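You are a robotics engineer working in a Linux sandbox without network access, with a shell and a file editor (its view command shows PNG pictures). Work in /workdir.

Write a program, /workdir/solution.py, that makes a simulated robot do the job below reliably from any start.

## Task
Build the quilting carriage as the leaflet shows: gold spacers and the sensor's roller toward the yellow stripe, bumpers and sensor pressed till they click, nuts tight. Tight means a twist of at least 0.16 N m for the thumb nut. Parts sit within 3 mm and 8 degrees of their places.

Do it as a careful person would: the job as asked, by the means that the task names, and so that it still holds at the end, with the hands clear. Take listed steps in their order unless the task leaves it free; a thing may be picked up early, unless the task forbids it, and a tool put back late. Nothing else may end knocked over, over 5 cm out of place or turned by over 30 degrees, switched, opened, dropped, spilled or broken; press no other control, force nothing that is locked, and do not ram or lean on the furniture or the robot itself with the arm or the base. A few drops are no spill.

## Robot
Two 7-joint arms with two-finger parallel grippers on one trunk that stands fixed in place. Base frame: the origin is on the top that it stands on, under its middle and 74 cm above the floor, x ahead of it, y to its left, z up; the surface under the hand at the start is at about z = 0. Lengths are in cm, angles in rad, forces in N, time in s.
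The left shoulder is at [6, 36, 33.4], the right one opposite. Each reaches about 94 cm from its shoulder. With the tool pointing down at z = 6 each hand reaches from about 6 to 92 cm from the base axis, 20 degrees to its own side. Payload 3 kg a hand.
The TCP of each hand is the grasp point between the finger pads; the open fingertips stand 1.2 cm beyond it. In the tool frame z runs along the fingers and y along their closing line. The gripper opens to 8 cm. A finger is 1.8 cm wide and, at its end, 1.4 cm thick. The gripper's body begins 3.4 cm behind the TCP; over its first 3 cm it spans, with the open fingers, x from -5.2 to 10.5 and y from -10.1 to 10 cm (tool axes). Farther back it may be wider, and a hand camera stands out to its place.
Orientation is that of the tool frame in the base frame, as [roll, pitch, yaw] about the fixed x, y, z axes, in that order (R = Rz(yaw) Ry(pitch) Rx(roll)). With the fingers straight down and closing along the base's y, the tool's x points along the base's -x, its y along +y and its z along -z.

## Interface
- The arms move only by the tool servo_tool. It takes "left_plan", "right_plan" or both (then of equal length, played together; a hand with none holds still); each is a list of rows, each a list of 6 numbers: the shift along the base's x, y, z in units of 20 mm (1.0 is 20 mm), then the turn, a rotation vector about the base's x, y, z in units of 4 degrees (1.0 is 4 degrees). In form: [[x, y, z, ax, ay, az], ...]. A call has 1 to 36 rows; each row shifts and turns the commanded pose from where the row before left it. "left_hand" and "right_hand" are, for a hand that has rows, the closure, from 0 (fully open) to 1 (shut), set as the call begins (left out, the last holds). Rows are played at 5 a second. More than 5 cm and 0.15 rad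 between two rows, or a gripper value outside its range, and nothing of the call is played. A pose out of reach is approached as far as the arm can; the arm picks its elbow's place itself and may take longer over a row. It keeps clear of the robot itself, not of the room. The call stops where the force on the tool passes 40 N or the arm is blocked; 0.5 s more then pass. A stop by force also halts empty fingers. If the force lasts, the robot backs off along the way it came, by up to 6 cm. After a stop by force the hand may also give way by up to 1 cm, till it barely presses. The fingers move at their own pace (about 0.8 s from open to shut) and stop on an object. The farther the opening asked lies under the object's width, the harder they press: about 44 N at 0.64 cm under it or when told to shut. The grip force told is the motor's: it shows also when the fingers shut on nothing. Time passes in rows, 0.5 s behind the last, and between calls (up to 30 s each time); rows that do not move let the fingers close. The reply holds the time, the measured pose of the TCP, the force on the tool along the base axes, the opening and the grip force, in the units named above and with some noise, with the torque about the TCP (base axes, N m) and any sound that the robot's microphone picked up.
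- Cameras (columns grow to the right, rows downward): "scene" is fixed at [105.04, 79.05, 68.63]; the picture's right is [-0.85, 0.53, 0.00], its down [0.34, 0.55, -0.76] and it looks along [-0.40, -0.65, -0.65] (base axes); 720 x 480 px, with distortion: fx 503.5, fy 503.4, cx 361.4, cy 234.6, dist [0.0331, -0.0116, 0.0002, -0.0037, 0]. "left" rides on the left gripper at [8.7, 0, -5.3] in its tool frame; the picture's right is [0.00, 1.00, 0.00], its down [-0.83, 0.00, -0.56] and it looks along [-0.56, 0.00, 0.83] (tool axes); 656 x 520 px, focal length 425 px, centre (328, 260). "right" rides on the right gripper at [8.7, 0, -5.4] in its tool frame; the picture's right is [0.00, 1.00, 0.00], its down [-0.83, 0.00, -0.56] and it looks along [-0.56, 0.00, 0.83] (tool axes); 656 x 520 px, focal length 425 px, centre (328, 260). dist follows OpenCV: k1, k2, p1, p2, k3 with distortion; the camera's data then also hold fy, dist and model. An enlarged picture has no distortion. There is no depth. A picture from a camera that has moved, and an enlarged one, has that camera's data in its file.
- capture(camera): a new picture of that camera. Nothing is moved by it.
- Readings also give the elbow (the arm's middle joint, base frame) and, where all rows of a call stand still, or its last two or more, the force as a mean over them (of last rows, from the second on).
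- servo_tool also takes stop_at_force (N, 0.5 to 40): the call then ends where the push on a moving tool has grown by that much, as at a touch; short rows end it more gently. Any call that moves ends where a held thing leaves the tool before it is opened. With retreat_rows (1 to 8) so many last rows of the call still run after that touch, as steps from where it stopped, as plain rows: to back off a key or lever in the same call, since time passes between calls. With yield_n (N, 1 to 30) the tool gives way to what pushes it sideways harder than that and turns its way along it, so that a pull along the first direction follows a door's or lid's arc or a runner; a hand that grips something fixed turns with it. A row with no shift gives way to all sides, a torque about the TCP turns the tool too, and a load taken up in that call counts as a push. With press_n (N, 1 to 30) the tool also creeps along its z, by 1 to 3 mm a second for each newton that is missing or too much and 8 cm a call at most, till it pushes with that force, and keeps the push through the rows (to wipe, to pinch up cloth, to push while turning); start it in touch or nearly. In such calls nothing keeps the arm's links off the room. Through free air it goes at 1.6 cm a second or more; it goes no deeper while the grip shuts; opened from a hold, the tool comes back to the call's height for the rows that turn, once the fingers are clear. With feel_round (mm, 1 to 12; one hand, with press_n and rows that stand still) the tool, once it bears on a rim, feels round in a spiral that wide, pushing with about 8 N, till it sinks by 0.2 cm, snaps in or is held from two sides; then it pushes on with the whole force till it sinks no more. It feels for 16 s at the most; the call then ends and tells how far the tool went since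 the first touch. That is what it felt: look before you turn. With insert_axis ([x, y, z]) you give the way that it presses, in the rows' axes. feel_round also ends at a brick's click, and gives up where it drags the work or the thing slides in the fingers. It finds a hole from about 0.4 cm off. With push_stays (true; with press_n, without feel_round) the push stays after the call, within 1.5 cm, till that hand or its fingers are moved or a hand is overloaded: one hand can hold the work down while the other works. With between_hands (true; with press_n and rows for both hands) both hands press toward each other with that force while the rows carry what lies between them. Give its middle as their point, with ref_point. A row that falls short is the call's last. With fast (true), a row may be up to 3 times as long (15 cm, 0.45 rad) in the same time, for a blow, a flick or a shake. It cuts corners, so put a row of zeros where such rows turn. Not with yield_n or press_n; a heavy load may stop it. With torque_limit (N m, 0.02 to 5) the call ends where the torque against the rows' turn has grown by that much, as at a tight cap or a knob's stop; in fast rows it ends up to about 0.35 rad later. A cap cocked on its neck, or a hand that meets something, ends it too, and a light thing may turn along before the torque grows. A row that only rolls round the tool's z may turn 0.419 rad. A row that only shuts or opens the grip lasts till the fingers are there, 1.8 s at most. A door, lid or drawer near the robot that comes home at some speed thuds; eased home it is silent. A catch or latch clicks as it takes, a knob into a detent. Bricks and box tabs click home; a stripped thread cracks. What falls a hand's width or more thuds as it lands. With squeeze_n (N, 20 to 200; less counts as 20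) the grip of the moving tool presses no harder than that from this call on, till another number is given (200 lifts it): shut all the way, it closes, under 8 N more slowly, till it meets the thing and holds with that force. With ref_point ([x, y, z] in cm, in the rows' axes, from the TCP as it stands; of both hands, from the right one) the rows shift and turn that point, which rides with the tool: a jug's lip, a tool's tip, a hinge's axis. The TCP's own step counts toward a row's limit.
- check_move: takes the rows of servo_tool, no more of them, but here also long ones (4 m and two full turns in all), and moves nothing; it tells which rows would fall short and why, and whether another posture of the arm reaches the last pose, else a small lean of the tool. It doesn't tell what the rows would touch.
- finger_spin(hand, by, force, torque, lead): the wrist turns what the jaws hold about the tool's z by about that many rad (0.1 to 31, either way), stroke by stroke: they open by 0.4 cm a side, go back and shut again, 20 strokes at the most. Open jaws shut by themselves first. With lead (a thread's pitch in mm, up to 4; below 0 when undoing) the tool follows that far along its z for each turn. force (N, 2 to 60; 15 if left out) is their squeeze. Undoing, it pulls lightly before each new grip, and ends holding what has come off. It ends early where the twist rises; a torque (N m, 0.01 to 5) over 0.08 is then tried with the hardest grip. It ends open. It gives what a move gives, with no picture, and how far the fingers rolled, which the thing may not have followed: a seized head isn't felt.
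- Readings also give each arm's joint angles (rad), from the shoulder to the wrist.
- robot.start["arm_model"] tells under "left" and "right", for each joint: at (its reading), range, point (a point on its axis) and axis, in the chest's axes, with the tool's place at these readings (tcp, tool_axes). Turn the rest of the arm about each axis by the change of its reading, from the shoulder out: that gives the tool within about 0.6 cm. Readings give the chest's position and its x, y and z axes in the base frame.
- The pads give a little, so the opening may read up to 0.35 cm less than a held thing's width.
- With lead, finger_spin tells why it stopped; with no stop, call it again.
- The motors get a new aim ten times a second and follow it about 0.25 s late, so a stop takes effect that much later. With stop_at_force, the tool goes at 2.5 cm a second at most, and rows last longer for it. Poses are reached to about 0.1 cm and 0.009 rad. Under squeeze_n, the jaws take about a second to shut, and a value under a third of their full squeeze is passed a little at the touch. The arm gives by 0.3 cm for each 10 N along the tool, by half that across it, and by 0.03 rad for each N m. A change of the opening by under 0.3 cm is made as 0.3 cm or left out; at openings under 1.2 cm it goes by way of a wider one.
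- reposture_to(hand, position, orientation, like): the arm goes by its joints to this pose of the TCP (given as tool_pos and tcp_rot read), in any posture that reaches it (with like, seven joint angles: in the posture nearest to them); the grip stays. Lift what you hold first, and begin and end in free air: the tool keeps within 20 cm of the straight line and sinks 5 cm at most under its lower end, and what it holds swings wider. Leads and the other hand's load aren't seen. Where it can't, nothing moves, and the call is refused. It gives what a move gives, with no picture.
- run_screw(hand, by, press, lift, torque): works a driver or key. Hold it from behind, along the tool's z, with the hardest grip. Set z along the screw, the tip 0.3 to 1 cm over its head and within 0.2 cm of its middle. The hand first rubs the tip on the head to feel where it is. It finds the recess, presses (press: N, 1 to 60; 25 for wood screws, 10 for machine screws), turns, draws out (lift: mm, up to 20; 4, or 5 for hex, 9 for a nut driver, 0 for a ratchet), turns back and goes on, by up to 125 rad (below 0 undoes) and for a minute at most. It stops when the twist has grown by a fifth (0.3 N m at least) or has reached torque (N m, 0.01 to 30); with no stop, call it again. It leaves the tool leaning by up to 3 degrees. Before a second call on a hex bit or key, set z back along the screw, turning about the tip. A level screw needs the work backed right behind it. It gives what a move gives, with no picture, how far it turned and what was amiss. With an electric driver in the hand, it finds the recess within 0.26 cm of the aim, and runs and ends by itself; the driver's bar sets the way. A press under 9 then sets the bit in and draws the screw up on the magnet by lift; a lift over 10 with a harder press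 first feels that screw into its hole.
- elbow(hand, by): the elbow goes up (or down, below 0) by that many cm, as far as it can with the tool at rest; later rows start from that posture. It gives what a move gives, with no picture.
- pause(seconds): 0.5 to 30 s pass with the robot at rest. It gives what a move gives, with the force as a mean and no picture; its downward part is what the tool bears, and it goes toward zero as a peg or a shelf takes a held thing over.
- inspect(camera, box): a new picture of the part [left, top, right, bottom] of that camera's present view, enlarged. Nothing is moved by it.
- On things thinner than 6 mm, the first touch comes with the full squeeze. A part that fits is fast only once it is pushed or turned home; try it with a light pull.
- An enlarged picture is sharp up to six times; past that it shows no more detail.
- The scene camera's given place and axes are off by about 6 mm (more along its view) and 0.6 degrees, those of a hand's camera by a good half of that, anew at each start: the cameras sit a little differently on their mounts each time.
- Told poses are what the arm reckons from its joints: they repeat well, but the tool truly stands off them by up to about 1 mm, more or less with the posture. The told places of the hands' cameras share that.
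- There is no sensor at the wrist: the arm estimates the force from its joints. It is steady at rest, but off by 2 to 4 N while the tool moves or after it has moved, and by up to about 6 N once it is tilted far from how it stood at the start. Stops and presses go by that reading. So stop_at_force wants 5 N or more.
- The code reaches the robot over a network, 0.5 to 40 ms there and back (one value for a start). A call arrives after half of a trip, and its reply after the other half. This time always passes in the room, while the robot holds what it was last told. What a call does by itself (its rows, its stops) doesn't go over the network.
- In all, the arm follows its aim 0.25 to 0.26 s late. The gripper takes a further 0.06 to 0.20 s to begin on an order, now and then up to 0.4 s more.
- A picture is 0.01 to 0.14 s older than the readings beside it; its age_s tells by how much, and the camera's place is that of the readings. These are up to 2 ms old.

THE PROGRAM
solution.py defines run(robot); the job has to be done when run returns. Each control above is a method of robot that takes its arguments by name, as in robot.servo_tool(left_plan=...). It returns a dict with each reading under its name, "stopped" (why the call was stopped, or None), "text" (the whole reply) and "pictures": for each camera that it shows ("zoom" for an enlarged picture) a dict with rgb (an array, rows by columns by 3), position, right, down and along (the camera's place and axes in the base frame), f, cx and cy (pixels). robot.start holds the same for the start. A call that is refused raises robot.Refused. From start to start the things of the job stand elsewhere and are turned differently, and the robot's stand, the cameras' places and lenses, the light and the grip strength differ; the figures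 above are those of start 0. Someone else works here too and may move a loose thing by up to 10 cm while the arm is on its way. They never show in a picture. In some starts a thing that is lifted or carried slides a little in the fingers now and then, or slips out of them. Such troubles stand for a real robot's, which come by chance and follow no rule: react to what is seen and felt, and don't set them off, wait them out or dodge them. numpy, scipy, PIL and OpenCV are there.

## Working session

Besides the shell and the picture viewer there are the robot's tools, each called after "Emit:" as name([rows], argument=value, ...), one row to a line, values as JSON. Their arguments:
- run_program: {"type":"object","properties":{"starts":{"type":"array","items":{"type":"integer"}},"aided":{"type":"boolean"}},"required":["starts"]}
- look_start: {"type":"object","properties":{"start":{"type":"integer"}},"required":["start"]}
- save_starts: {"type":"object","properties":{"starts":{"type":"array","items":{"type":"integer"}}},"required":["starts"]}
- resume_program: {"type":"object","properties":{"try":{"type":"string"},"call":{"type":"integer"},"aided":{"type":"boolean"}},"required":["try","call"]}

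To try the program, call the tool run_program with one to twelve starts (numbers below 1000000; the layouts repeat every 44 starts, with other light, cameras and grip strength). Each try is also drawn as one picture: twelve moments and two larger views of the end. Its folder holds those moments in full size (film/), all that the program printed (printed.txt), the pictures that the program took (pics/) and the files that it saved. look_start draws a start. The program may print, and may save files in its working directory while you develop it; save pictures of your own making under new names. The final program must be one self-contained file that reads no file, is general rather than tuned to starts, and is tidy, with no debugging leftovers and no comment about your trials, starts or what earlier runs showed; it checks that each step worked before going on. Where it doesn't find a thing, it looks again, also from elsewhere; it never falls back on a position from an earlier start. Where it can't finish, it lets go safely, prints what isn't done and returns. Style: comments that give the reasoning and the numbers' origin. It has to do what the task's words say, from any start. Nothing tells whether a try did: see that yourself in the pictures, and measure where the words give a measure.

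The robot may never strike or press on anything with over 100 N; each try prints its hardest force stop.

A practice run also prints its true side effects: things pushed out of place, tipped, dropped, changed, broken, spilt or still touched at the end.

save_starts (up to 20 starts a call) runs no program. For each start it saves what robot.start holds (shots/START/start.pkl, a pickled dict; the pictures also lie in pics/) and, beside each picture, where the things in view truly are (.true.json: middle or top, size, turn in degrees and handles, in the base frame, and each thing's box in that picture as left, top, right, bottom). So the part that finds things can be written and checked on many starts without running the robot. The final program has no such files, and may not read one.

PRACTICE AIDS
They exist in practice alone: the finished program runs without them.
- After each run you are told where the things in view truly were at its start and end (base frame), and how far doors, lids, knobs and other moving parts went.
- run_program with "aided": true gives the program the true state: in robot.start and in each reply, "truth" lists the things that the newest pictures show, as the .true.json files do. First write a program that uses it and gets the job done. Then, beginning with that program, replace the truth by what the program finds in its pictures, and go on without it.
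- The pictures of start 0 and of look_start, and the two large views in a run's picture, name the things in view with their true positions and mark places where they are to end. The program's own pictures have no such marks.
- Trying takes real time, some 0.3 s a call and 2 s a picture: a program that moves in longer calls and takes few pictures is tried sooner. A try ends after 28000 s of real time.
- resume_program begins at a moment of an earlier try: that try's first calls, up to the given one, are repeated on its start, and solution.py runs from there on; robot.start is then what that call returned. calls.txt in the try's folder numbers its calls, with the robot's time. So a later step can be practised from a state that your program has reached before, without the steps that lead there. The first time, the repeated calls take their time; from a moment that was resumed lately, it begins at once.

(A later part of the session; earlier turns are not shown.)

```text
                                             ~~~~~~~~~~~~~~^^^^^^^
  File "solution.py", line 1794, in calibrate
    if self.go(arm, stance.shifted(0.3 * lean * heading(stance.yaw))):
       ~~~~~~~^^^^^^^^^^^^^^^^^^^^^^^^^^^^^^^^^^^^^^^^^^^^^^^^^^^^^^^
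  File "solution.py", line 1726, in go
    self.park(other)
    ~~~~~~~~~^^^^^^^
  File "solution.py", line 1717, in park
    arm.move(path or next(filter(arm.can_follow, rises), [arm.stance]))
    ~~~~~~~~^^^^^^^^^^^^^^^^^^^^^^^^^^^^^^^^^^^^^^^^^^^^^^^^^^^^^^^^^^^
  File "solution.py", line 793, in move
    self.play([s.pose for s in batch], opening)
    ~~~~~~~~~^^^^^^^^^^^^^^^^^^^^^^^^^^^^^^^^^^
  File "solution.py", line 2361, in play1
    return play0(arm, poses, opening, **options)
  File "solution.py", line 775, in play
    log("  ", self.side[0], len(rows), {k: v for k, v in options.items() if "hand" not in k} or "", self.pose.p.round(2), "miss", (self.pose.p - self.aim.p).round(2), "gap", self.gap, "q3", round(self.joints[2], 1), "sag", round(self.links(Stance(self.pose.p, bearing(self.pose.R[:, 1]) - 90, np.degrees(np.arcsin(-self.pose.axis @ heading(bearing(self.pose.R[:, 1]) - 90)))))[4, 2] - self.elbow[2]), (self.reply["stopped"] or "")[:75], self.reply.get("heard", ""))
    ~~~^^^^^^^^^^^^^^^^^^^^^^^^^^^^^^^^^^^^^^^^^^^^^^^^^^^^^^^^^^^^^^^^^^^^^^^^^^^^^^^^^^^^^^^^^^^^^^^^^^^^^^^^^^^^^^^^^^^^^^^^^^^^^^^^^^^^^^^^^^^^^^^^^^^^^^^^^^^^^^^^^^^^^^^^^^^^^^^^^^^^^^^^^^^^^^^^^^^^^^^^^^^^^^^^^^^^^^^^^^^^^^^^^^^^^^^^^^^^^^^^^^^^^^^^^^^^^^^^^^^^^^^^^^^^^^^^^^^^^^^^^^^^^^^^^^^^^^^^^^^^^^^^^^^^^^^^^^^^^^^^^^^^^^^^^^^^^^^^^^^^^^^^^^^^^^^^^^^^^^^^^^^^^^^^^^^^^^^^^^^^^^^^^^^^^^^^^^^^^^^^^^^^^^^^^^^^^^^^^^^^^^^^^^^^^^^^^^^^^^^^^^^^^^^^^^^^^^^^^^
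  File "solution.py", line 89, in log
    print(*a, file=f)
    ~~~~~^^^^^^^^^^^^
TypeError: run.<locals>.<lambda>() got an unexpected keyword argument 'file'

start 257: the program crashed; ended at 2 s after 2 calls; force stops 0; side effects: none; picture: runs/033_start257/film.png
truly, at the start (base frame, cm): carriage plate middle [55.5, 14.2, 2.5], turned 93.0 degrees; hexagonal spacer middle [67.2, -28.8, 0.6], turned -125.0 degrees; steel washer middle [64.4, 34.5, 2.2], turned 90.0 degrees; grooved wheel middle [51.0, -21.0, 1.6], turned 90.0 degrees; hexagonal spacer middle [53.6, -31.1, 0.6], turned -15.0 degrees; grooved wheel middle [72.0, 1.4, 0.8], turned -3.0 degrees; steel washer middle [58.8, 34.5, 2.2], turned 90.0 degrees; round spacer middle [41.8, -15.1, 0.6], turned 44.0 degrees; steel washer middle [53.2, 34.5, 2.2], turned 90.0 degrees; grooved wheel middle [69.2, -20.1, 1.3], turned 149.0 degrees; round spacer middle [43.8, 3.8, 0.6], turned -85.0 degrees; grooved wheel middle [33.9, -24.5, 0.8], turned -89.0 degrees; steel washer middle [47.6, 34.5, 2.2], turned 90.0 degrees; thumb nut middle [70.3, 25.1, 0.8], turned 153.0 degrees; stitch sensor middle [50.9, 47.3, 2.2], turned 90.0 degrees; thumb nut middle [58.8, 40.3, 2.0], turned 90.0 degrees
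truly, at the end (base frame, cm): carriage plate middle [55.5, 14.2, 2.5], turned 93.0 degrees; hexagonal spacer middle [67.2, -28.8, 0.6], turned -125.0 degrees; steel washer middle [64.4, 34.5, 2.2], turned 90.0 degrees; grooved wheel middle [51.0, -21.0, 1.6], turned 90.0 degrees; hexagonal spacer middle [53.6, -31.1, 0.6], turned -15.0 degrees; grooved wheel middle [72.0, 1.4, 0.8], turned -3.0 degrees; steel washer middle [58.8, 34.5, 2.2], turned 90.0 degrees; round spacer middle [41.8, -15.1, 0.6], turned 44.0 degrees; steel washer middle [53.2, 34.5, 2.2], turned 90.0 degrees; grooved wheel middle [69.2, -20.1, 1.3], turned 149.0 degrees; round spacer middle [43.8, 3.8, 0.6], turned -85.0 degrees; grooved wheel middle [33.9, -24.5, 0.8], turned -89.0 degrees; steel washer middle [47.6, 34.5, 2.2], turned 90.0 degrees; thumb nut middle [70.3, 25.1, 0.8], turned 153.0 degrees; stitch sensor middle [50.9, 47.3, 2.2], turned 90.0 degrees; thumb nut middle [58.8, 40.3, 2.0], turned 90.0 degrees
h("solution.py")["run"](Robot())
  File "solution.py", line 2363, in run
    job.build()
    ~~~~~~~~~^^
  File "solution.py", line 2322, in build
    if all(self.insist(step, 3) for step in preparations):
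       ~~~^^^^^^^^^^^^^^^^^^^^^^^^^^^^^^^^^^^^^^^^^^^^^^^
  File "solution.py", line 2322, in <genexpr>
    if all(self.insist(step, 3) for step in preparations):
           ~~~~~~~~~~~^^^^^^^^^
  File "solution.py", line 2293, in insist
    step()
    ~~~~^^
  File "solution.py", line 2321, in <lambda>
    preparations = (self.find_plate, lambda: self.calibrate(right), lambda: self.calibrate(left), self.survey)
                                             ~~~~~~~~~~~~~~^^^^^^^
  File "solution.py", line 1794, in calibrate
    if self.go(arm, stance.shifted(0.3 * lean * heading(stance.yaw))):
       ~~~~~~~^^^^^^^^^^^^^^^^^^^^^^^^^^^^^^^^^^^^^^^^^^^^^^^^^^^^^^^
  File "solution.py", line 1726, in go
    self.park(other)
    ~~~~~~~~~^^^^^^^
  File "solution.py", line 1717, in park
    arm.move(path or next(filter(arm.can_follow, rises), [arm.stance]))
    ~~~~~~~~^^^^^^^^^^^^^^^^^^^^^^^^^^^^^^^^^^^^^^^^^^^^^^^^^^^^^^^^^^^
  File "solution.py", line 793, in move
    self.play([s.pose for s in batch], opening)
    ~~~~~~~~~^^^^^^^^^^^^^^^^^^^^^^^^^^^^^^^^^^
  File "solution.py", line 2361, in play1
    return play0(arm, poses, opening, **options)
  File "solution.py", line 775, in play
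    log("  ", self.side[0], len(rows), {k: v for k, v in options.items() if "hand" not in k} or "", self.pose.p.round(2), "miss", (self.pose.p - self.aim.p).round(2), "gap", self.gap, "q3", round(self.joints[2], 1), "sag", round(self.links(Stance(self.pose.p, bearing(self.pose.R[:, 1]) - 90, np.degrees(np.arcsin(-self.pose.axis @ heading(bearing(self.pose.R[:, 1]) - 90)))))[4, 2] - self.elbow[2]), (self.reply["stopped"] or "")[:75], self.reply.get("heard", ""))
    ~~~^^^^^^^^^^^^^^^^^^^^^^^^^^^^^^^^^^^^^^^^^^^^^^^^^^^^^^^^^^^^^^^^^^^^^^^^^^^^^^^^^^^^^^^^^^^^^^^^^^^^^^^^^^^^^^^^^^^^^^^^^^^^^^^^^^^^^^^^^^^^^^^^^^^^^^^^^^^^^^^^^^^^^^^^^^^^^^^^^^^^^^^^^^^^^^^^^^^^^^^^^^^^^^^^^^^^^^^^^^^^^^^^^^^^^^^^^^^^^^^^^^^^^^^^^^^^^^^^^^^^^^^^^^^^^^^^^^^^^^^^^^^^^^^^^^^^^^^^^^^^^^^^^^^^^^^^^^^^^^^^^^^^^^^^^^^^^^^^^^^^^^^^^^^^^^^^^^^^^^^^^^^^^^^^^^^^^^^^^^^^^^^^^^^^^^^^^^^^^^^^^^^^^^^^^^^^^^^^^^^^^^^^^^^^^^^^^^^^^^^^^^^^^^^^^^^^^^^^^^
  File "solution.py", line 89, in log
    print(*a, file=f)
    ~~~~~^^^^^^^^^^^^
TypeError: run.<locals>.<lambda>() got an unexpected keyword argument 'file'

start 262: the program crashed; ended at 3 s after 2 calls; force stops 0; side effects: none; picture: runs/033_start262/film.png
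truly, at the start (base frame, cm): carriage plate middle [44.5, -1.3, 2.5], turned 37.0 degrees; hexagonal spacer middle [41.0, -27.1, 0.6], turned -37.0 degrees; steel washer middle [62.9, 7.1, 2.2], turned 45.0 degrees; grooved wheel middle [14.1, -22.6, 1.6], turned 45.0 degrees; hexagonal spacer middle [27.4, -13.2, 1.4], turned 82.0 degrees; steel washer middle [58.9, 11.1, 2.2], turned 45.0 degrees; round spacer middle [33.7, 7.9, 0.6], turned -83.0 degrees; steel washer middle [54.9, 15.0, 2.2], turned 45.0 degrees; grooved wheel middle [28.6, -21.6, 1.6], turned -154.0 degrees; round spacer middle [33.9, -33.6, 0.6], turned -177.0 degrees; grooved wheel middle [16.6, -8.8, 1.3], turned -112.0 degrees; steel washer middle [51.0, 19.0, 2.2], turned 45.0 degrees; thumb nut middle [72.0, 24.0, 0.8], turned 49.0 degrees; stitch sensor middle [62.4, 25.7, 2.2], turned 45.0 degrees; thumb nut middle [63.0, 15.2, 2.0], turned 45.0 degrees; thumb nut middle [59.0, 19.2, 2.0], turned 45.0 degrees
truly, at the end (base frame, cm): carriage plate middle [44.5, -1.3, 2.5], turned 37.0 degrees; hexagonal spacer middle [41.0, -27.1, 0.6], turned -37.0 degrees; steel washer middle [62.9, 7.1, 2.2], turned 45.0 degrees; grooved wheel middle [14.1, -22.6, 1.6], turned 45.0 degrees; hexagonal spacer middle [27.4, -13.2, 1.4], turned 82.0 degrees; steel washer middle [58.9, 11.1, 2.2], turned 45.0 degrees; round spacer middle [33.7, 7.9, 0.6], turned -83.0 degrees; steel washer middle [54.9, 15.0, 2.2], turned 45.0 degrees; grooved wheel middle [28.6, -21.6, 1.6], turned -154.0 degrees; round spacer middle [33.9, -33.6, 0.6], turned -177.0 degrees; grooved wheel middle [16.6, -8.8, 1.3], turned -112.0 degrees; steel washer middle [51.0, 19.0, 2.2], turned 45.0 degrees; thumb nut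 middle [72.0, 24.0, 0.8], turned 49.0 degrees; stitch sensor middle [62.4, 25.7, 2.2], turned 45.0 degrees; thumb nut middle [63.0, 15.2, 2.0], turned 45.0 degrees; thumb nut middle [59.0, 19.2, 2.0], turned 45.0 degrees
h("solution.py")["run"](Robot())
  File "solution.py", line 2363, in run
    job.build()
    ~~~~~~~~~^^
  File "solution.py", line 2322, in build
    if all(self.insist(step, 3) for step in preparations):
       ~~~^^^^^^^^^^^^^^^^^^^^^^^^^^^^^^^^^^^^^^^^^^^^^^^
  File "solution.py", line 2322, in <genexpr>
    if all(self.insist(step, 3) for step in preparations):
           ~~~~~~~~~~~^^^^^^^^^
  File "solution.py", line 2293, in insist
    step()
    ~~~~^^
  File "solution.py", line 2321, in <lambda>
    preparations = (self.find_plate, lambda: self.calibrate(right), lambda: self.calibrate(left), self.survey)
                                             ~~~~~~~~~~~~~~^^^^^^^
  File "solution.py", line 1794, in calibrate
    if self.go(arm, stance.shifted(0.3 * lean * heading(stance.yaw))):
       ~~~~~~~^^^^^^^^^^^^^^^^^^^^^^^^^^^^^^^^^^^^^^^^^^^^^^^^^^^^^^^
  File "solution.py", line 1726, in go
    self.park(other)
    ~~~~~~~~~^^^^^^^
  File "solution.py", line 1717, in park
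    arm.move(path or next(filter(arm.can_follow, rises), [arm.stance]))
    ~~~~~~~~^^^^^^^^^^^^^^^^^^^^^^^^^^^^^^^^^^^^^^^^^^^^^^^^^^^^^^^^^^^
  File "solution.py", line 793, in move
    self.play([s.pose for s in batch], opening)
    ~~~~~~~~~^^^^^^^^^^^^^^^^^^^^^^^^^^^^^^^^^^
  File "solution.py", line 2361, in play1
    return play0(arm, poses, opening, **options)
  File "solution.py", line 775, in play
    log("  ", self.side[0], len(rows), {k: v for k, v in options.items() if "hand" not in k} or "", self.pose.p.round(2), "miss", (self.pose.p - self.aim.p).round(2), "gap", self.gap, "q3", round(self.joints[2], 1), "sag", round(self.links(Stance(self.pose.p, bearing(self.pose.R[:, 1]) - 90, np.degrees(np.arcsin(-self.pose.axis @ heading(bearing(self.pose.R[:, 1]) - 90)))))[4, 2] - self.elbow[2]), (self.reply["stopped"] or "")[:75], self.reply.get("heard", ""))
    ~~~^^^^^^^^^^^^^^^^^^^^^^^^^^^^^^^^^^^^^^^^^^^^^^^^^^^^^^^^^^^^^^^^^^^^^^^^^^^^^^^^^^^^^^^^^^^^^^^^^^^^^^^^^^^^^^^^^^^^^^^^^^^^^^^^^^^^^^^^^^^^^^^^^^^^^^^^^^^^^^^^^^^^^^^^^^^^^^^^^^^^^^^^^^^^^^^^^^^^^^^^^^^^^^^^^^^^^^^^^^^^^^^^^^^^^^^^^^^^^^^^^^^^^^^^^^^^^^^^^^^^^^^^^^^^^^^^^^^^^^^^^^^^^^^^^^^^^^^^^^^^^^^^^^^^^^^^^^^^^^^^^^^^^^^^^^^^^^^^^^^^^^^^^^^^^^^^^^^^^^^^^^^^^^^^^^^^^^^^^^^^^^^^^^^^^^^^^^^^^^^^^^^^^^^^^^^^^^^^^^^^^^^^^^^^^^^^^^^^^^^^^^^^^^^^^^^^^^^^^^
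  File "solution.py", line 89, in log
    print(*a, file=f)
    ~~~~~^^^^^^^^^^^^
TypeError: run.<locals>.<lambda>() got an unexpected keyword argument 'file'
```

```bash
cd /workdir && ls && cat src/x_drop2.py && cat final.py && cat build.sh
```

```text
__pycache__
build.sh
ed.py
final.py
lg.sh
log.txt
mont.py
pics
runs
shots
solution.py
src
start0
t1.py
t10.py
t11.py
t12.py
t13.py
t14.py
t15.py
t16.py
t17.py
t18.py
t2.py
t3.py
t4.py
t5.py
t6.py
t7.py
t8.py
t9.py
tools.py
util.py


def run(robot):
    job = Job(robot)
    job.todo = job.todo[:11]
    import builtins
    globals()["print"] = lambda *a: None if str(a[0]).startswith("fitted") or "INJECTED" in str(a[0]) else builtins.print(*a)
    rng = np.random.default_rng(int(abs(robot.start["left_tool_pos"][0]) * 100))
    play0, dropped = Arm.play, set()
    def play1(arm, poses, opening=None, **options):
        if arm.holding and job.grip is not None and job.todo and opening is None and not options and len(poses) >= 6 and job.todo[0] not in dropped:
            over = [k for k, p in enumerate(poses) if job.world.plate.outside(p.p) < 2]
            if rng.random() < (0.75 if over else 0.25):
                dropped.add(job.todo[0])
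                k = int(rng.choice(over)) if over and rng.random() < 0.8 else int(rng.integers(len(poses)))
                kind = job.grip.part.kind
                if k > 3:
                    play0(arm, poses[:k - 3])
                play0(arm, poses[max(0, k - 3):k + 1], min(8, arm.gap + 1.0))
                arm.take_stock()
                log("DROP", kind.name, job.world.plate.pose.local(arm.pose.p))
                T = robot.capture(camera=arm.side).get("truth", [])
                P = job.world.plate.pose
                log("TRUTH", [(P.local(t["centre"]).round(1).tolist(), t["tilt"]) for t in T if kind.name.split()[-1] in t["name"]])
                raise Missing("INJECTED drop")
        return play0(arm, poses, opening, **options)
    Arm.play = play1
    job.build()
    job.insist(job.withdraw, 2)
    log("GIVEUP" if job.todo else "DONE", round(time.time() - T0))
    print("LEFT", len(job.todo))
import glob,re,ast,collections
parts=[]
for f in sorted(glob.glob('src/[a-w]_*.py')):
    if 'a_log' in f: continue
    parts.append('\n'.join(l for l in open(f).read().split('\n') if not re.match(r'\s*(log|show)\(',l)).strip('\n'))
s='\n\n\n'.join(parts)+'\n'
tree=ast.parse(s); open('solution.py','w').write(s)
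uses=collections.Counter(n.id for n in ast.walk(tree) if isinstance(n,ast.Name) and isinstance(n.ctx,ast.Load))
uses.update(n.attr for n in ast.walk(tree) if isinstance(n,ast.Attribute) and isinstance(n.ctx,ast.Load))
for n in ast.walk(tree):
    if isinstance(n,(ast.FunctionDef,ast.ClassDef)) and not uses[n.name] and not n.name.startswith('__'): print('unused def',n.name)
    if isinstance(n,ast.Attribute) and isinstance(n.ctx,ast.Store) and not uses[n.attr] and n.attr not in('azure','crimson','gold','steel','white','purple','pale','dark'): print('unused attr',n.attr)
    if isinstance(n,ast.FunctionDef):
        loads={m.id for m in ast.walk(n) if isinstance(m,ast.Name) and isinstance(m.ctx,ast.Load)}
        for m in ast.walk(n):
            if isinstance(m,ast.Name) and isinstance(m.ctx,ast.Store) and m.id not in loads and m.id!='_': print('unused var',n.name,m.id)
        for a in n.args.args:
            if a.arg not in loads and a.arg!='self': print('unused arg',n.name,a.arg)
for n in tree.body:
    if isinstance(n,ast.Assign):
        for m in ast.walk(n):
            if isinstance(m,ast.Name) and isinstance(m.ctx,ast.Store) and not uses[m.id]: print('unused const',m.id)
import builtins
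defined={n.id for n in ast.walk(tree) if isinstance(n,ast.Name) and isinstance(n.ctx,ast.Store)}|{n.name for n in ast.walk(tree) if isinstance(n,(ast.FunctionDef,ast.ClassDef,ast.ExceptHandler))}|{n.arg for n in ast.walk(tree) if isinstance(n,ast.arg)}|set(dir(builtins))|{'np','cv2','itertools','least_squares','Rotation'}
print('undefined',{n.id for n in ast.walk(tree) if isinstance(n,ast.Name)}-defined, len(s.split('\n')),'lines')
#!/bin/bash
cd /workdir; cat src/[a-w]_*.py $1 > solution.py; python3 -m py_compile solution.py
```

```bash
cd /workdir && python final.py && cp solution.py /tmp/final_v1.py && sed -n 1,520p solution.py
```

```text
unused def run
undefined set() 2297 lines
"""Builds the quilting carriage in the leaflet's order: sensor, bumpers, spacers, wheels, washers, nuts.

Parts are found by colour in pictures from the hand cameras, and located by fitting their known
outlines to the edges in enlarged pictures. Every grasp and every fit is checked by sight or feel.
Lengths are in cm, angles in degrees unless a name says otherwise, forces in N.
"""
import itertools

import cv2
import numpy as np
from scipy.optimize import least_squares
from scipy.spatial.transform import Rotation

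UP = np.array([0.0, 0.0, 1.0])


def unit(v):
    return v / np.maximum(np.linalg.norm(v, axis=-1, keepdims=True), 1e-12)


def spin(vector):
    """Rotation matrix of a rotation vector in rad."""
    return cv2.Rodrigues(np.asarray(vector, float))[0]


def turn_z(degrees):
    return spin(np.radians(degrees) * UP)


def heading(degrees):
    return np.array([np.cos(np.radians(degrees)), np.sin(np.radians(degrees)), 0.0])


def bearing(v):
    return np.degrees(np.arctan2(v[1], v[0]))


def wrap(degrees):
    return (degrees + 180) % 360 - 180


def angle_between(a, b):
    return np.degrees(np.arccos(np.clip(unit(a) @ unit(b), -1, 1)))


def flat_distance(a, b):
    return np.hypot(a[0] - b[0], a[1] - b[1])


class Pose:
    """A rigid placement: position p and rotation matrix R."""

    def __init__(self, p=(0, 0, 0), R=None):
        self.p = np.array(p, float)
        self.R = np.eye(3) if R is None else np.array(R, float)

    def __call__(self, points):
        return np.asarray(points, float) @ self.R.T + self.p

    def __matmul__(self, other):
        return Pose(self(other.p), self.R @ other.R)

    def local(self, points):
        return (np.asarray(points, float) - self.p) @ self.R

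    def inverse(self):
        return Pose(-self.p @ self.R, self.R.T)

    def shifted(self, by):
        return Pose(self.p + by, self.R)

    @property
    def axis(self):
        return self.R[:, 2]

    @property
    def yaw(self):
        return bearing(self.R[:, 0])

    @property
    def tilt(self):
        return angle_between(self.axis, UP)


# ---------------------------------------------------------------- shapes of the things

class Shape:
    """The edges of a thing in its own frame, with the convex solids that can hide them."""

    def __init__(self, spacing=0.1):
        self.spacing = spacing
        self.edges = np.zeros((0, 7))    # point, tangent, weight
        self.barrels = []                # round sides, whose outline depends on the eye
        self.solids = []                 # (normals, offsets)
        self.corners = []                # of each solid
        self.hull = np.zeros((0, 3))     # all of those together

    def line(self, a, b, weight=1.0, spacing=None):
        self.edges = np.vstack([self.edges, self._segment(a, b, weight, spacing or self.spacing)])
        return self

    @staticmethod
    def _segment(a, b, weight, spacing):
        a, b = np.array(a, float), np.array(b, float)
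        n = max(2, int(np.linalg.norm(b - a) / spacing))
        points = a + (np.arange(n)[:, None] + 0.5) / n * (b - a)
        return np.hstack([points, np.tile(unit(b - a), (n, 1)), np.full((n, 1), weight)])

    def circle(self, r, z, weight=1.0, at=(0, 0)):
        t = np.linspace(0, 2 * np.pi, max(20, int(2 * np.pi * r / self.spacing)), endpoint=False)
        c, s = np.cos(t), np.sin(t)
        ring = np.stack([at[0] + r * c, at[1] + r * s, z + 0 * t, -s, c, 0 * t, weight + 0 * t], 1)
        self.edges = np.vstack([self.edges, ring])
        return self

    def polygon(self, corners, z, weight=1.0, spacing=None):
        for a, b in zip(corners, np.roll(corners, -1, 0)):
            self.line([*a, z], [*b, z], weight, spacing)
        return self

    def prism(self, corners, z0, z1):
        """A solid over an anticlockwise polygon."""
        corners = np.array(corners, float)
        side = unit(np.roll(corners, -1, 0) - corners)
        normals = np.vstack([np.stack([side[:, 1], -side[:, 0], 0 * side[:, 0]], 1), UP, -UP])
        self.solids.append((normals, np.r_[(normals[:-2, :2] * corners).sum(1), z1, -z0]))
        self.corners.append(np.vstack([np.c_[corners, np.full(len(corners), z)] for z in (z0, z1)]))
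        self.hull = np.vstack(self.corners)
        return self

    def cylinder(self, r, z0, z1, weight=1.0, at=(0, 0)):
        if weight:
            self.barrels.append((np.array(at, float), r, z0, z1, weight))
        return self.prism(regular(r, 24) + at, z0, z1)

    def hides(self, points, eye):
        """Which points lie behind a solid. Solids are shrunk by 0.1 mm, lest they hide their own edges."""
        hidden = np.zeros(len(points), bool)
        for normals, offsets in self.solids:
            room = offsets - 0.01 - points @ normals.T
            rate = (eye - points) @ normals.T
            t = room / np.where(np.abs(rate) < 1e-9, 1e-9, rate)
            enter = np.where(rate < -1e-9, t, 0).max(1)
            leave = np.where(rate >= -1e-9, t, 1).min(1)
            hidden |= leave > np.maximum(enter, 0)
        return hidden

    def outline(self, eye, every=1):
        """The edge samples seen from an eye given in the thing's frame."""
        parts = [self.edges]
        for at, r, z0, z1, weight in self.barrels:
            to_eye = eye[:2] - at
            if np.linalg.norm(to_eye) > 1.5 * r:
                for sign in (-1, 1):
                    t = np.arctan2(to_eye[1], to_eye[0]) + sign * np.arccos(r / np.linalg.norm(to_eye))
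                    xy = at + r * np.array([np.cos(t), np.sin(t)])
                    parts.append(self._segment([*xy, z0], [*xy, z1], weight, self.spacing))
        edges = np.vstack(parts)[::every]
        return edges[~self.hides(edges[:, :3], eye)]

    def lowest(self, R):
        """How far the thing reaches below its origin when it is turned by R."""
        return -(self.hull @ R[2]).min()


def regular(r, n):
    t = np.arange(n) * 2 * np.pi / n
    return r * np.stack([np.cos(t), np.sin(t)], 1)


def rectangle(x0, x1, y0, y1):
    return np.array([[x0, y0], [x1, y0], [x1, y1], [x0, y1]], float)


# All sizes were measured in enlarged pictures. The plate's frame lies on the table under its
# middle, with x toward the yellow stripe.
PLATE_HALF = (8.5, 13.0)
PLATE_TOP = 1.0
STUD_TOP = 5.1
PITCH = 0.125       # the studs are M8
NUT_START = 0.17    # a nut slips this far over a stud's chamfer before the thread takes
STUDS = np.array([[5.5, 7.5], [5.5, -7.5], [-5.5, 7.5], [-5.5, -7.5]])    # the stripe's pair first
BUMPER_HOLES = np.array([[0.0, -11.6], [0.0, 11.6]])
SENSOR_HOLES = np.array([[0.0, -1.2], [0.0, 1.2]])
SENSOR_RESTS = 25    # on flat ground the sensor tips this far over its pegs, toward its roller
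STRIPE = (7.38, 8.22, -11.8, 11.8)
LETTERING = (-7.45, -6.95, -3.9, 3.9)

# The holder board carries the washers on pegs and has spare holes that take a bumper's stem.
HOLDER_HALF, HOLDER_TOP = (11.5, 10.0), 1.2
HOLDER_HOLES = np.array([[2.8, 5.7], [8.4, 5.7]])
PEGS, PEG_TOP = np.array([[-8.4, -6.9], [-2.8, -6.9], [2.8, -6.9], [8.4, -6.9]]), 2.0
TRAY_HALF, TRAY_TOP = (11.5, 10.5), 0.8


def holes_shape(r, places=((0, 0),)):
    shape = Shape(0.05)
    for at in places:
        shape.circle(r, 0, at=at)
    return shape


def board_shape(half, top, holes=()):
    shape = Shape(0.1).polygon(rectangle(-half[0], half[0], -half[1], half[1]), top, spacing=0.6)
    for at in holes:
        shape.circle(0.475, top, at=at)
    return shape


def plate_shape(covers=()):
    """The plate's marks and edges; `covers` are (x, y, radius, top) of the parts on it."""
    shape = Shape()
    for x, y, r, top in covers:
        shape.prism(regular(r + 0.1, 10) + (x, y), 0, top)
    for at in STUDS:
        shape.circle(0.3, STUD_TOP, at=at)
    for at in BUMPER_HOLES:
        shape.circle(0.44, PLATE_TOP, at=at)
    for at in SENSOR_HOLES:
        shape.circle(0.34, PLATE_TOP, at=at)
    hx, hy = PLATE_HALF
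    for sign in (-1, 1):
        shape.line([sign * hx, 1.5 - hy, PLATE_TOP], [sign * hx, hy - 1.5, PLATE_TOP], 0.5, spacing=0.7)
        shape.line([1.5 - hx, sign * hy, PLATE_TOP], [hx - 1.5, sign * hy, PLATE_TOP], 0.5, spacing=0.5)
    return shape.polygon(rectangle(*STRIPE), PLATE_TOP, spacing=0.5)


def ring_shape(radius, face, half, side_weight):
    """A chamfered ring with a 9 mm bore. Bright steel mirrors the table, so its sides count for little."""
    shape = Shape().cylinder(radius, 0.05 - half, half - 0.05, side_weight).cylinder(face, -half, half, 0)
    for sign in (-1, 1):
        shape.circle(face, sign * half).circle(0.45, sign * half, 1.5)
        shape.circle(radius, sign * (half - 0.05), side_weight / 2)
    return shape


def wheel_shape():
    shape = Shape(0.15).cylinder(2.33, -0.8, 0.8, 0)
    for sign in (-1, 1):
        shape.circle(2.33, sign * 0.8).circle(0.85, sign * 0.8).circle(0.45, sign * 0.8, 2)
        shape.circle(2.4, sign * 0.73, 0.5).cylinder(2.4, *sorted([sign * 0.4, sign * 0.73]))
    return shape


def stud_shape():
    """A stud's bright tip, from its top."""
    return Shape(0.05).cylinder(0.4, -0.85, -0.1).circle(0.3, 0, 2).circle(0.4, -0.1)


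def stack_shape():
    """The tip hardly shows against a white wheel, whose top lies 1.3 cm under it; so that wheel's rim goes with it."""
    shape = stud_shape().circle(2.33, -1.3, 0.3).circle(2.4, -1.37, 0.15)
    return shape.cylinder(2.4, -1.7, -1.37, 0.5).cylinder(2.33, -1.7, -1.3, 0)


def hexagon_shape():
    shape = Shape().prism(regular(1.1, 6), -0.6, 0.6).prism(regular(1.155, 6), -0.55, 0.55)
    for sign in (-1, 1):
        shape.polygon(regular(1.1, 6), sign * 0.6).polygon(regular(0.45, 6), sign * 0.6)
        shape.polygon(regular(1.155, 6), sign * 0.55, 0.4)
    for corner in regular(1.155, 6):
        shape.line([*corner, -0.55], [*corner, 0.55], 0.6)
    return shape


def nut_shape():
    """A ribbed knob on a brass boss."""
    shape = Shape().cylinder(1.27, -0.55, 0.55, 0).cylinder(1.34, -0.46, 0.46).cylinder(0.8, -1.05, -0.55)
    shape.circle(1.27, 0.55).circle(0.43, 0.55, 1.5).circle(1.34, 0.46, 0.3).circle(1.34, -0.48, 0.6)
    return shape.circle(0.8, -0.56).circle(0.8, -1.03).circle(0.43, -1.05)


def bumper_shape():
    """A chamfered head on a tapered stem."""
    shape = Shape().cylinder(1.0, -0.9, 0.7).cylinder(0.8, 0.7, 0.9, 0).cylinder(0.4, -1.37, -0.9, 1.5)
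    shape.cylinder(0.27, -1.6, -1.37, 0)
    return shape.circle(1.0, -0.9).circle(1.0, 0.7, 0.7).circle(0.8, 0.9, 0.7).circle(0.27, -1.6)


def sensor_shape():
    """A box on two pegs, with the roller on an arm along x. The box's edges are rounded by about 1 mm."""
    box = rectangle(-1.47, 1.47, -2.17, 2.17)
    shape = Shape(0.15).prism(box, -0.83, 0.82).polygon(box, 0.82).polygon(box, -0.83)
    for corner in box:
        shape.line([*corner, -0.83], [*corner, 0.82], 0.6)
    for at in SENSOR_HOLES:
        shape.cylinder(0.3, -1.55, -0.85, at=at)
    roller = (2.6, 0)
    shape.prism(rectangle(1.5, 3.1, -0.55, 0.55), -0.1, 0.95).cylinder(1.1, 0.95, 1.65, at=roller)
    return shape.circle(1.09, 0.96, at=roller).circle(1.09, 1.65, at=roller).circle(0.3, 1.85, 2, at=roller)


class Kind:
    """A kind of part. Its frame lies in the middle of what the fingers take, with z up once it is fitted."""

    def __init__(self, name, count, shape, width, colour, tilts, period=0, two_sided=False, shoulder=None):
        self.name, self.count, self.shape, self.colour = name, count, shape, colour
        self.width = width              # between the fingers
        self.tilts = tilts              # the attitudes that it is looked for in
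        self.period = period            # the turn about its axis after which it looks the same; 0 if it is round
        self.two_sided = two_sided      # either face may be up
        self.below = shape.lowest(np.eye(3))
        self.shoulder = shoulder or self.below    # the face that it is seated on lies this far under the origin
        self.above = shape.hull[:, 2].max()
        self.radius = np.linalg.norm(shape.hull[:, :2], axis=1).max()

    def attitudes(self):
        """(tilt, rotation) for every way that the part may lie, in steps of 10 or 15 degrees."""
        for tilt in self.tilts:
            azimuths, rolls = range(0, 360, 15), (0,)
            if tilt % 180 == 0:
                azimuths = range(0, max(self.period, 1), 10)
            elif self.period == 60:             # leaning, a hexagon can be rolled any way
                rolls = (0, 15, 30, 45)
            elif self.period and tilt == 90:    # the sensor can lie on either of its ends
                rolls = (0, 90, 270)
            for azimuth, roll in itertools.product(azimuths, rolls):
                yield tilt, turn_z(azimuth) @ spin([0, np.radians(tilt), 0]) @ turn_z(roll)


STUD, STACK = stud_shape(), stack_shape()
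HOLDER = board_shape(HOLDER_HALF, HOLDER_TOP, HOLDER_HOLES)
TRAY = board_shape(TRAY_HALF, TRAY_TOP)
SENSOR = Kind("sensor", 1, sensor_shape(), 4.4, "azure", (0, 15, -15, 27, -27, 50, -50, -90, 90, -165), 360,
              shoulder=0.85)
BUMPER = Kind("bumper", 2, bumper_shape(), 2.0, "crimson", (0, 20, 44, 62, 76, 90, 105, 120, 180), shoulder=0.9)
GOLD = Kind("gold spacer", 2, hexagon_shape(), 2.0, "gold", (0, 20, 35, 50, 90), 60, two_sided=True)
ROUND = Kind("round spacer", 2, ring_shape(1.0, 0.95, 0.6, 0.5), 2.0, "steel", (0, 20, 35, 50, 90), two_sided=True)
WHEEL = Kind("wheel", 4, wheel_shape(), 4.8, "white", (0, 12, 22, 35, 52, 70, 90), two_sided=True)
WASHER = Kind("washer", 4, ring_shape(1.1, 1.05, 0.15, 0.3), 2.2, "steel", (0, 15, 30, 55, 90), two_sided=True)
NUT = Kind("thumb nut", 4, nut_shape(), 2.7, "purple", (0, 22, 42, 57, 72, 90, 110, 155, 180))
KINDS = (SENSOR, BUMPER, GOLD, ROUND, WHEEL, WASHER, NUT)


# ---------------------------------------------------------------- pictures and outline fitting

class View:
    """A picture with its camera's pose (axes: right, down, along) and, for a hand camera, the tool's."""

    def __init__(self, picture, correction=Pose(), tool=None, gap=8.0, mat=None):
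        self.rgb = np.ascontiguousarray(picture["rgb"], np.uint8)
        axes = np.stack([picture["right"], picture["down"], picture["along"]], 1)
        self.told = Pose(picture["position"], Rotation.from_matrix(axes).as_matrix())
        self.camera = self.told @ correction
        self.f = picture["f"]
        self.centre = np.array([picture["cx"], picture["cy"]])
        if picture.get("dist") is not None:
            lens = np.array([[self.f, 0, self.centre[0]], [0, picture["fy"], self.centre[1]], [0, 0, 1]])
            self.rgb = cv2.undistort(self.rgb, lens, np.array(picture["dist"], float))
        self.tool = tool
        self.fingers = Shape()
        if tool is not None:
            for y0, y1 in ((gap / 2 - 0.05, gap / 2 + 3), (-gap / 2 - 3, -gap / 2 + 0.05)):
                self.fingers.prism(rectangle(-1.2, 1.2, y0, y1), -4, 1.35)
        self.smooth = cv2.GaussianBlur(self.rgb.astype(np.float32), (0, 0), 1.0)
        self.masked = np.zeros(self.rgb.shape[:2], np.uint8)    # known things, left out of charts and fits
        self.ground = None                                      # where it shows bare ground, once that is asked
        self.mat = mat_colour(self.rgb) if mat is None else mat

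    def project(self, points):
        c = self.camera.local(points)
        return self.centre + self.f * c[..., :2] / np.maximum(c[..., 2:], 1e-3)

    def on_level(self, pixel, z):
        """Where the ray through a pixel meets the level z."""
        ray = self.camera.R @ np.r_[(np.asarray(pixel) - self.centre) / self.f, 1]
        return self.camera.p + ray * (z - self.camera.p[2]) / ray[2]

    def scale(self, point):
        """Pixels to the cm at a point."""
        return self.f / max(self.camera.local(point)[2], 1e-3)

    def shows(self, points, border=3):
        uv = self.project(points)
        seen = ((uv > border) & (uv < np.array(self.rgb.shape[1::-1]) - 1 - border)).all(1)
        if self.tool is not None:
            seen &= ~self.fingers.hides(self.tool.local(points), self.tool.local(self.camera.p))
        return seen

    def silhouette(self, solids):
        """A mask of convex solids, each given by its corners."""
        mask = np.zeros(self.rgb.shape[:2], np.uint8)
        for corners in solids:
            if self.camera.local(corners)[:, 2].min() > 1:
                cv2.fillConvexPoly(mask, cv2.convexHull(self.project(corners).round().astype(np.int32)), 1)
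        return mask

    def sample(self, image, uv):
        uv = uv.astype(np.float32)
        return cv2.remap(image, uv[..., 0], uv[..., 1], cv2.INTER_LINEAR, borderMode=cv2.BORDER_REPLICATE)


def match_edges(view, shape, pose, reach):
    """Looks for an edge across each visible sample of the outline, up to `reach` cm to either side.

    Gives the samples (own frame), their normals in the picture, the pixels found, the samples'
    weights and how clear each edge is (0 to 1).
    """
    edges = shape.outline(pose.local(view.camera.p))
    edges = edges[view.shows(pose(edges[:, :3]))]
    if not len(edges):
        return np.zeros((0, 3)), np.zeros((0, 2)), np.zeros((0, 2)), np.zeros(0), np.zeros(0)
    uv = view.project(pose(edges[:, :3]))
    along = unit(view.project(pose(edges[:, :3] + 0.01 * edges[:, 3:6])) - uv)
    normal = along[:, ::-1] * [1, -1]
    span = max(2.0, reach * view.scale(pose.p))
    steps = np.arange(-np.ceil(span) - 2, np.ceil(span) + 2.5)
    across = uv[:, None] + steps[None, :, None] * normal[:, None]
    profile = sum(view.sample(view.smooth, across + k * along[:, None]) for k in (-1.5, 0, 1.5)) / 3
    slope = np.linalg.norm(profile[:, 2:] - profile[:, :-2], axis=2) / 2
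    slope /= profile.mean((1, 2))[:, None] + 20    # relative to the brightness, so that shade does not weaken an edge
    inner, steps = slope[:, 1:-1], steps[2:-2]
    peak = (inner >= slope[:, :-2]) & (inner > slope[:, 2:])
    best = (peak * np.sqrt(inner) * np.exp(-(steps / span) ** 2)).argmax(1)
    rows = np.arange(len(uv))
    a, b, c = (slope[rows, best + k] for k in range(3))
    offset = steps[best] + np.clip((a - c) / (2 * np.minimum(a - 2 * b + c, -1e-9)), -0.5, 0.5)
    # Grain and wood fibres give slopes of up to 0.015 a pixel, the parts' edges 0.04 and more.
    clear = peak[rows, best] * np.clip((b - 0.012) / 0.03, 0, 1)
    found = uv + offset[:, None] * normal
    # Another thing's edge tells nothing for this one, and little against it.
    known = view.sample(view.masked, found[None])[0] > 0
    return edges[:, :3], normal, found, edges[:, 6] * np.where(known, 0.3, 1), clear * ~known


def edge_support(views, shape, pose):
    """The share of the visible outline that lies on an edge of the pictures."""
    hit = total = 0.0
    for view in views:
        points, normal, found, weight, clear = match_edges(view, shape, pose, 0.04)
        miss = ((found - view.project(pose(points))) * normal).sum(1) / max(1.0, 0.035 * view.scale(pose.p))
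        hit += (weight * clear * np.exp(-0.5 * miss ** 2)).sum()
        total += weight.sum()
    return hit / max(total, 10.0)


def fit_pose(views, shape, pose, play, floor=None, reaches=(0.2, 0.15, 0.1, 0.07, 0.05, 0.04, 0.03), frame=np.eye(3)):
    """Draws a pose onto the pictures' edges.

    `play` is how far the start may be off: three shifts (cm) and three turns (degrees) in the axes
    of `frame`. With `floor`, the thing's lowest point is taken to rest at that level.
    """
    sigma = np.r_[play[:3], np.radians(play[3:])]
    prior = np.kron(np.eye(2), frame.T) / sigma[:, None]
    start = pose
    for reach in reaches:
        drift = np.r_[pose.p - start.p, Rotation.from_matrix(pose.R @ start.R.T).as_rotvec()]
        rows, misses = [prior], [-prior @ drift]
        for view in views:
            points, normal, found, weight, clear = match_edges(view, shape, pose, reach)
            world = pose(points)
            c = view.camera.local(world)
            slope = np.c_[normal, -(normal * c[:, :2]).sum(1) / c[:, 2]] * view.f / c[:, 2:] @ view.camera.R.T
            miss = ((found - view.project(world)) * normal).sum(1)
            scale = view.scale(pose.p)
            trust = np.sqrt(weight * clear / (1 + (miss / max(0.8, 0.4 * reach * scale)) ** 2) ** 2)
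            trust /= max(1.0, 0.04 * scale)    # one sample is good to about a pixel or 0.4 mm
            rows.append(np.c_[slope, np.cross(world - pose.p, slope)] * trust[:, None])
            misses.append(miss * trust)
        if floor is not None:
            rows.append(np.array([[0, 0, 1, 0, 0, 0]]) / 0.02)
            misses.append([(floor + shape.lowest(pose.R) - pose.p[2]) / 0.02])
        step = np.linalg.lstsq(np.vstack(rows), np.concatenate(misses), rcond=None)[0]
        pose = Pose(pose.p + step[:3], spin(step[3:]) @ pose.R)
    return pose


class Chart:
    """A level of the world as a picture from straight above: rows run along x, columns along y."""

    def __init__(self, low, high, per_cm):
        self.low, self.per_cm = np.array(low[:2], float), per_cm
        axes = [np.arange(low[k], high[k], 1 / per_cm) for k in (0, 1)]
        self.xy = np.stack(np.meshgrid(*axes, indexing="ij"), -1)

    def points(self, z):
        return np.dstack([self.xy, np.full(self.xy.shape[:2], z)])

    def draw(self, view, z):
        """The view's colours at level z, and where it shows that level."""
        points = self.points(z)
        blur = 0.4 * view.scale(points.mean((0, 1))) / self.per_cm
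        image = view.rgb.astype(np.float32)
        if 0.6 < blur < 8:
            image = cv2.GaussianBlur(image, (0, 0), blur)
        uv = view.project(points)
        seen = view.shows(points.reshape(-1, 3)).reshape(points.shape[:2])
        return view.sample(image, uv), seen & (view.sample(view.masked, uv) == 0)

    def cell(self, point):
        return np.round((np.asarray(point)[..., :2] - self.low) * self.per_cm).astype(int)

    def point(self, cell, z=0.0):
        return np.r_[self.low + np.asarray(cell) / self.per_cm, z]


# ---------------------------------------------------------------- colours

class Colours:
    """Tells the materials apart by log(R/G), log(B/G) and log(G), each taken relative to the green mat.

    The mat is in every wide picture, so this cancels the camera's cast and exposure. Measured values:
    mat (0, 0, 0), plate (0.36, 0.19, -0.5), wood (0.46, -0.07, 0.3), paper and steel (0.35, 0.15, any).
    """

    def __init__(self, rgb, mat):
        r, g, b = np.moveaxis(np.log(rgb.astype(np.float32) + 4), -1, 0)
        red, blue, light = r - g - mat[0], b - g - mat[1], g - mat[2]
        self.mat = (red < 0.17) & (blue < 0.17)
        self.wood = (red > 0.3) & (red < 0.68) & (blue > -0.24) & (blue < 0.05) & (light > -0.7)
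        self.grey = (red > 0.17) & (red < 0.55) & (blue > 0.05) & (blue < 0.32)
        self.yellow = (red > 0.25) & (red < 0.95) & (blue < -0.27)
        self.dark = self.grey & (light < 0.05)
        self.black = self.grey & (light < -0.25)
        self.pale = self.grey & (light > -0.1)
        self.ground = self.mat | self.wood
        self.white = self.grey & (light > 0.1)
        self.steel = self.grey & ~self.black
        self.gold = self.yellow
        self.crimson = (red > 1.2) & (blue > -0.3) & (blue < 0.42)
```

Emit:
run_program(starts=[266])

```text
start 266: the program ran to its end; ended at 1514 s after 773 calls; force stops 0; side effects: none; picture: runs/034_start266/film.png
truly, at the start (base frame, cm): carriage plate middle [56.1, 13.8, 2.5], turned 89.0 degrees; hexagonal spacer middle [69.1, 14.4, 0.6], turned -169.0 degrees; steel washer middle [64.4, 34.5, 2.2], turned 90.0 degrees; grooved wheel middle [51.0, -21.0, 1.6], turned 90.0 degrees; hexagonal spacer middle [56.7, -27.4, 0.6], turned -21.0 degrees; grooved wheel middle [72.0, -22.2, 0.8], turned 47.0 degrees; steel washer middle [58.8, 34.5, 2.2], turned 90.0 degrees; round spacer middle [63.4, -4.5, 1.4], turned 115.0 degrees; steel washer middle [53.2, 34.5, 2.2], turned 90.0 degrees; grooved wheel middle [72.8, -9.9, 0.8], turned 66.0 degrees; round spacer middle [64.6, -8.9, 1.4], turned 92.0 degrees; grooved wheel middle [60.8, -17.8, 1.6], turned -172.0 degrees; steel washer middle [47.6, 34.5, 2.2], turned 90.0 degrees; thumb nut middle [71.0, 45.9, 0.8], turned 52.0 degrees; stitch sensor middle [50.9, 47.3, 2.2], turned 90.0 degrees; thumb nut middle [58.8, 40.3, 2.0], turned 90.0 degrees
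truly, at the end (base frame, cm): carriage plate middle [55.6, 13.9, 2.5], turned 88.0 degrees; grooved wheel middle [50.4, 21.6, 3.0], turned 91.0 degrees; grooved wheel middle [49.9, 6.6, 3.0], turned 47.0 degrees; steel washer middle [60.8, 6.2, 4.0], turned 90.0 degrees; grooved wheel middle [61.3, 21.2, 3.0], turned 80.0 degrees; grooved wheel middle [60.8, 6.2, 3.0], turned -173.0 degrees; steel washer middle [49.9, 6.7, 4.0], turned 90.0 degrees; thumb nut middle [50.3, 21.6, 5.0], turned -174.0 degrees; stitch sensor middle [56.7, 13.9, 2.0], turned 88.0 degrees; thumb nut middle [61.3, 21.2, 5.0], turned 90.0 degrees; thumb nut middle [60.9, 6.3, 5.0], turned -166.0 degrees; rubber bumper middle [56.0, 25.5, 1.6], turned 59.0 degrees; thumb nut middle [49.9, 6.6, 5.0], turned -106.0 degrees; rubber bumper middle [55.2, 2.3, 1.6], turned 60.0 degrees; nut rack board middle [56.0, 41.5, 1.2], turned 90.0 degrees; yellow t-shirt middle [17.9, 72.2, -0.1], its own corners (two of the hem, then the upper outer ends) [[41.0, 55.8, 0.2], [41.0, 89.2, 0.2], [6.6, 90.4, -8.7], [6.4, 47.3, 0.3]], the middle of its top edge [-2.4, 72.5, 0.2], 100% lying open
fitted: sensor at (0, 0) on the plate
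fitted: bumper at (0, -11.6) on the plate
fitted: bumper at (0, 11.6) on the plate
fitted: gold spacer at (5.5, 7.5) on the plate
fitted: gold spacer at (5.5, -7.5) on the plate
fitted: round spacer at (-5.5, 7.5) on the plate
fitted: round spacer at (-5.5, -7.5) on the plate
fitted: wheel at (5.5, 7.5) on the plate
fitted: wheel at (5.5, -7.5) on the plate
trouble: a wheel has been moved
fitted: wheel at (-5.5, 7.5) on the plate
fitted: wheel at (-5.5, -7.5) on the plate
fitted: washer at (5.5, 7.5) on the plate
fitted: washer at (5.5, -7.5) on the plate
fitted: washer at (-5.5, 7.5) on the plate
fitted: washer at (-5.5, -7.5) on the plate
fitted: thumb nut at (5.5, 7.5) on the plate
fitted: thumb nut at (5.5, -7.5) on the plate
fitted: thumb nut at (-5.5, 7.5) on the plate
fitted: thumb nut at (-5.5, -7.5) on the plate
the carriage is built
```

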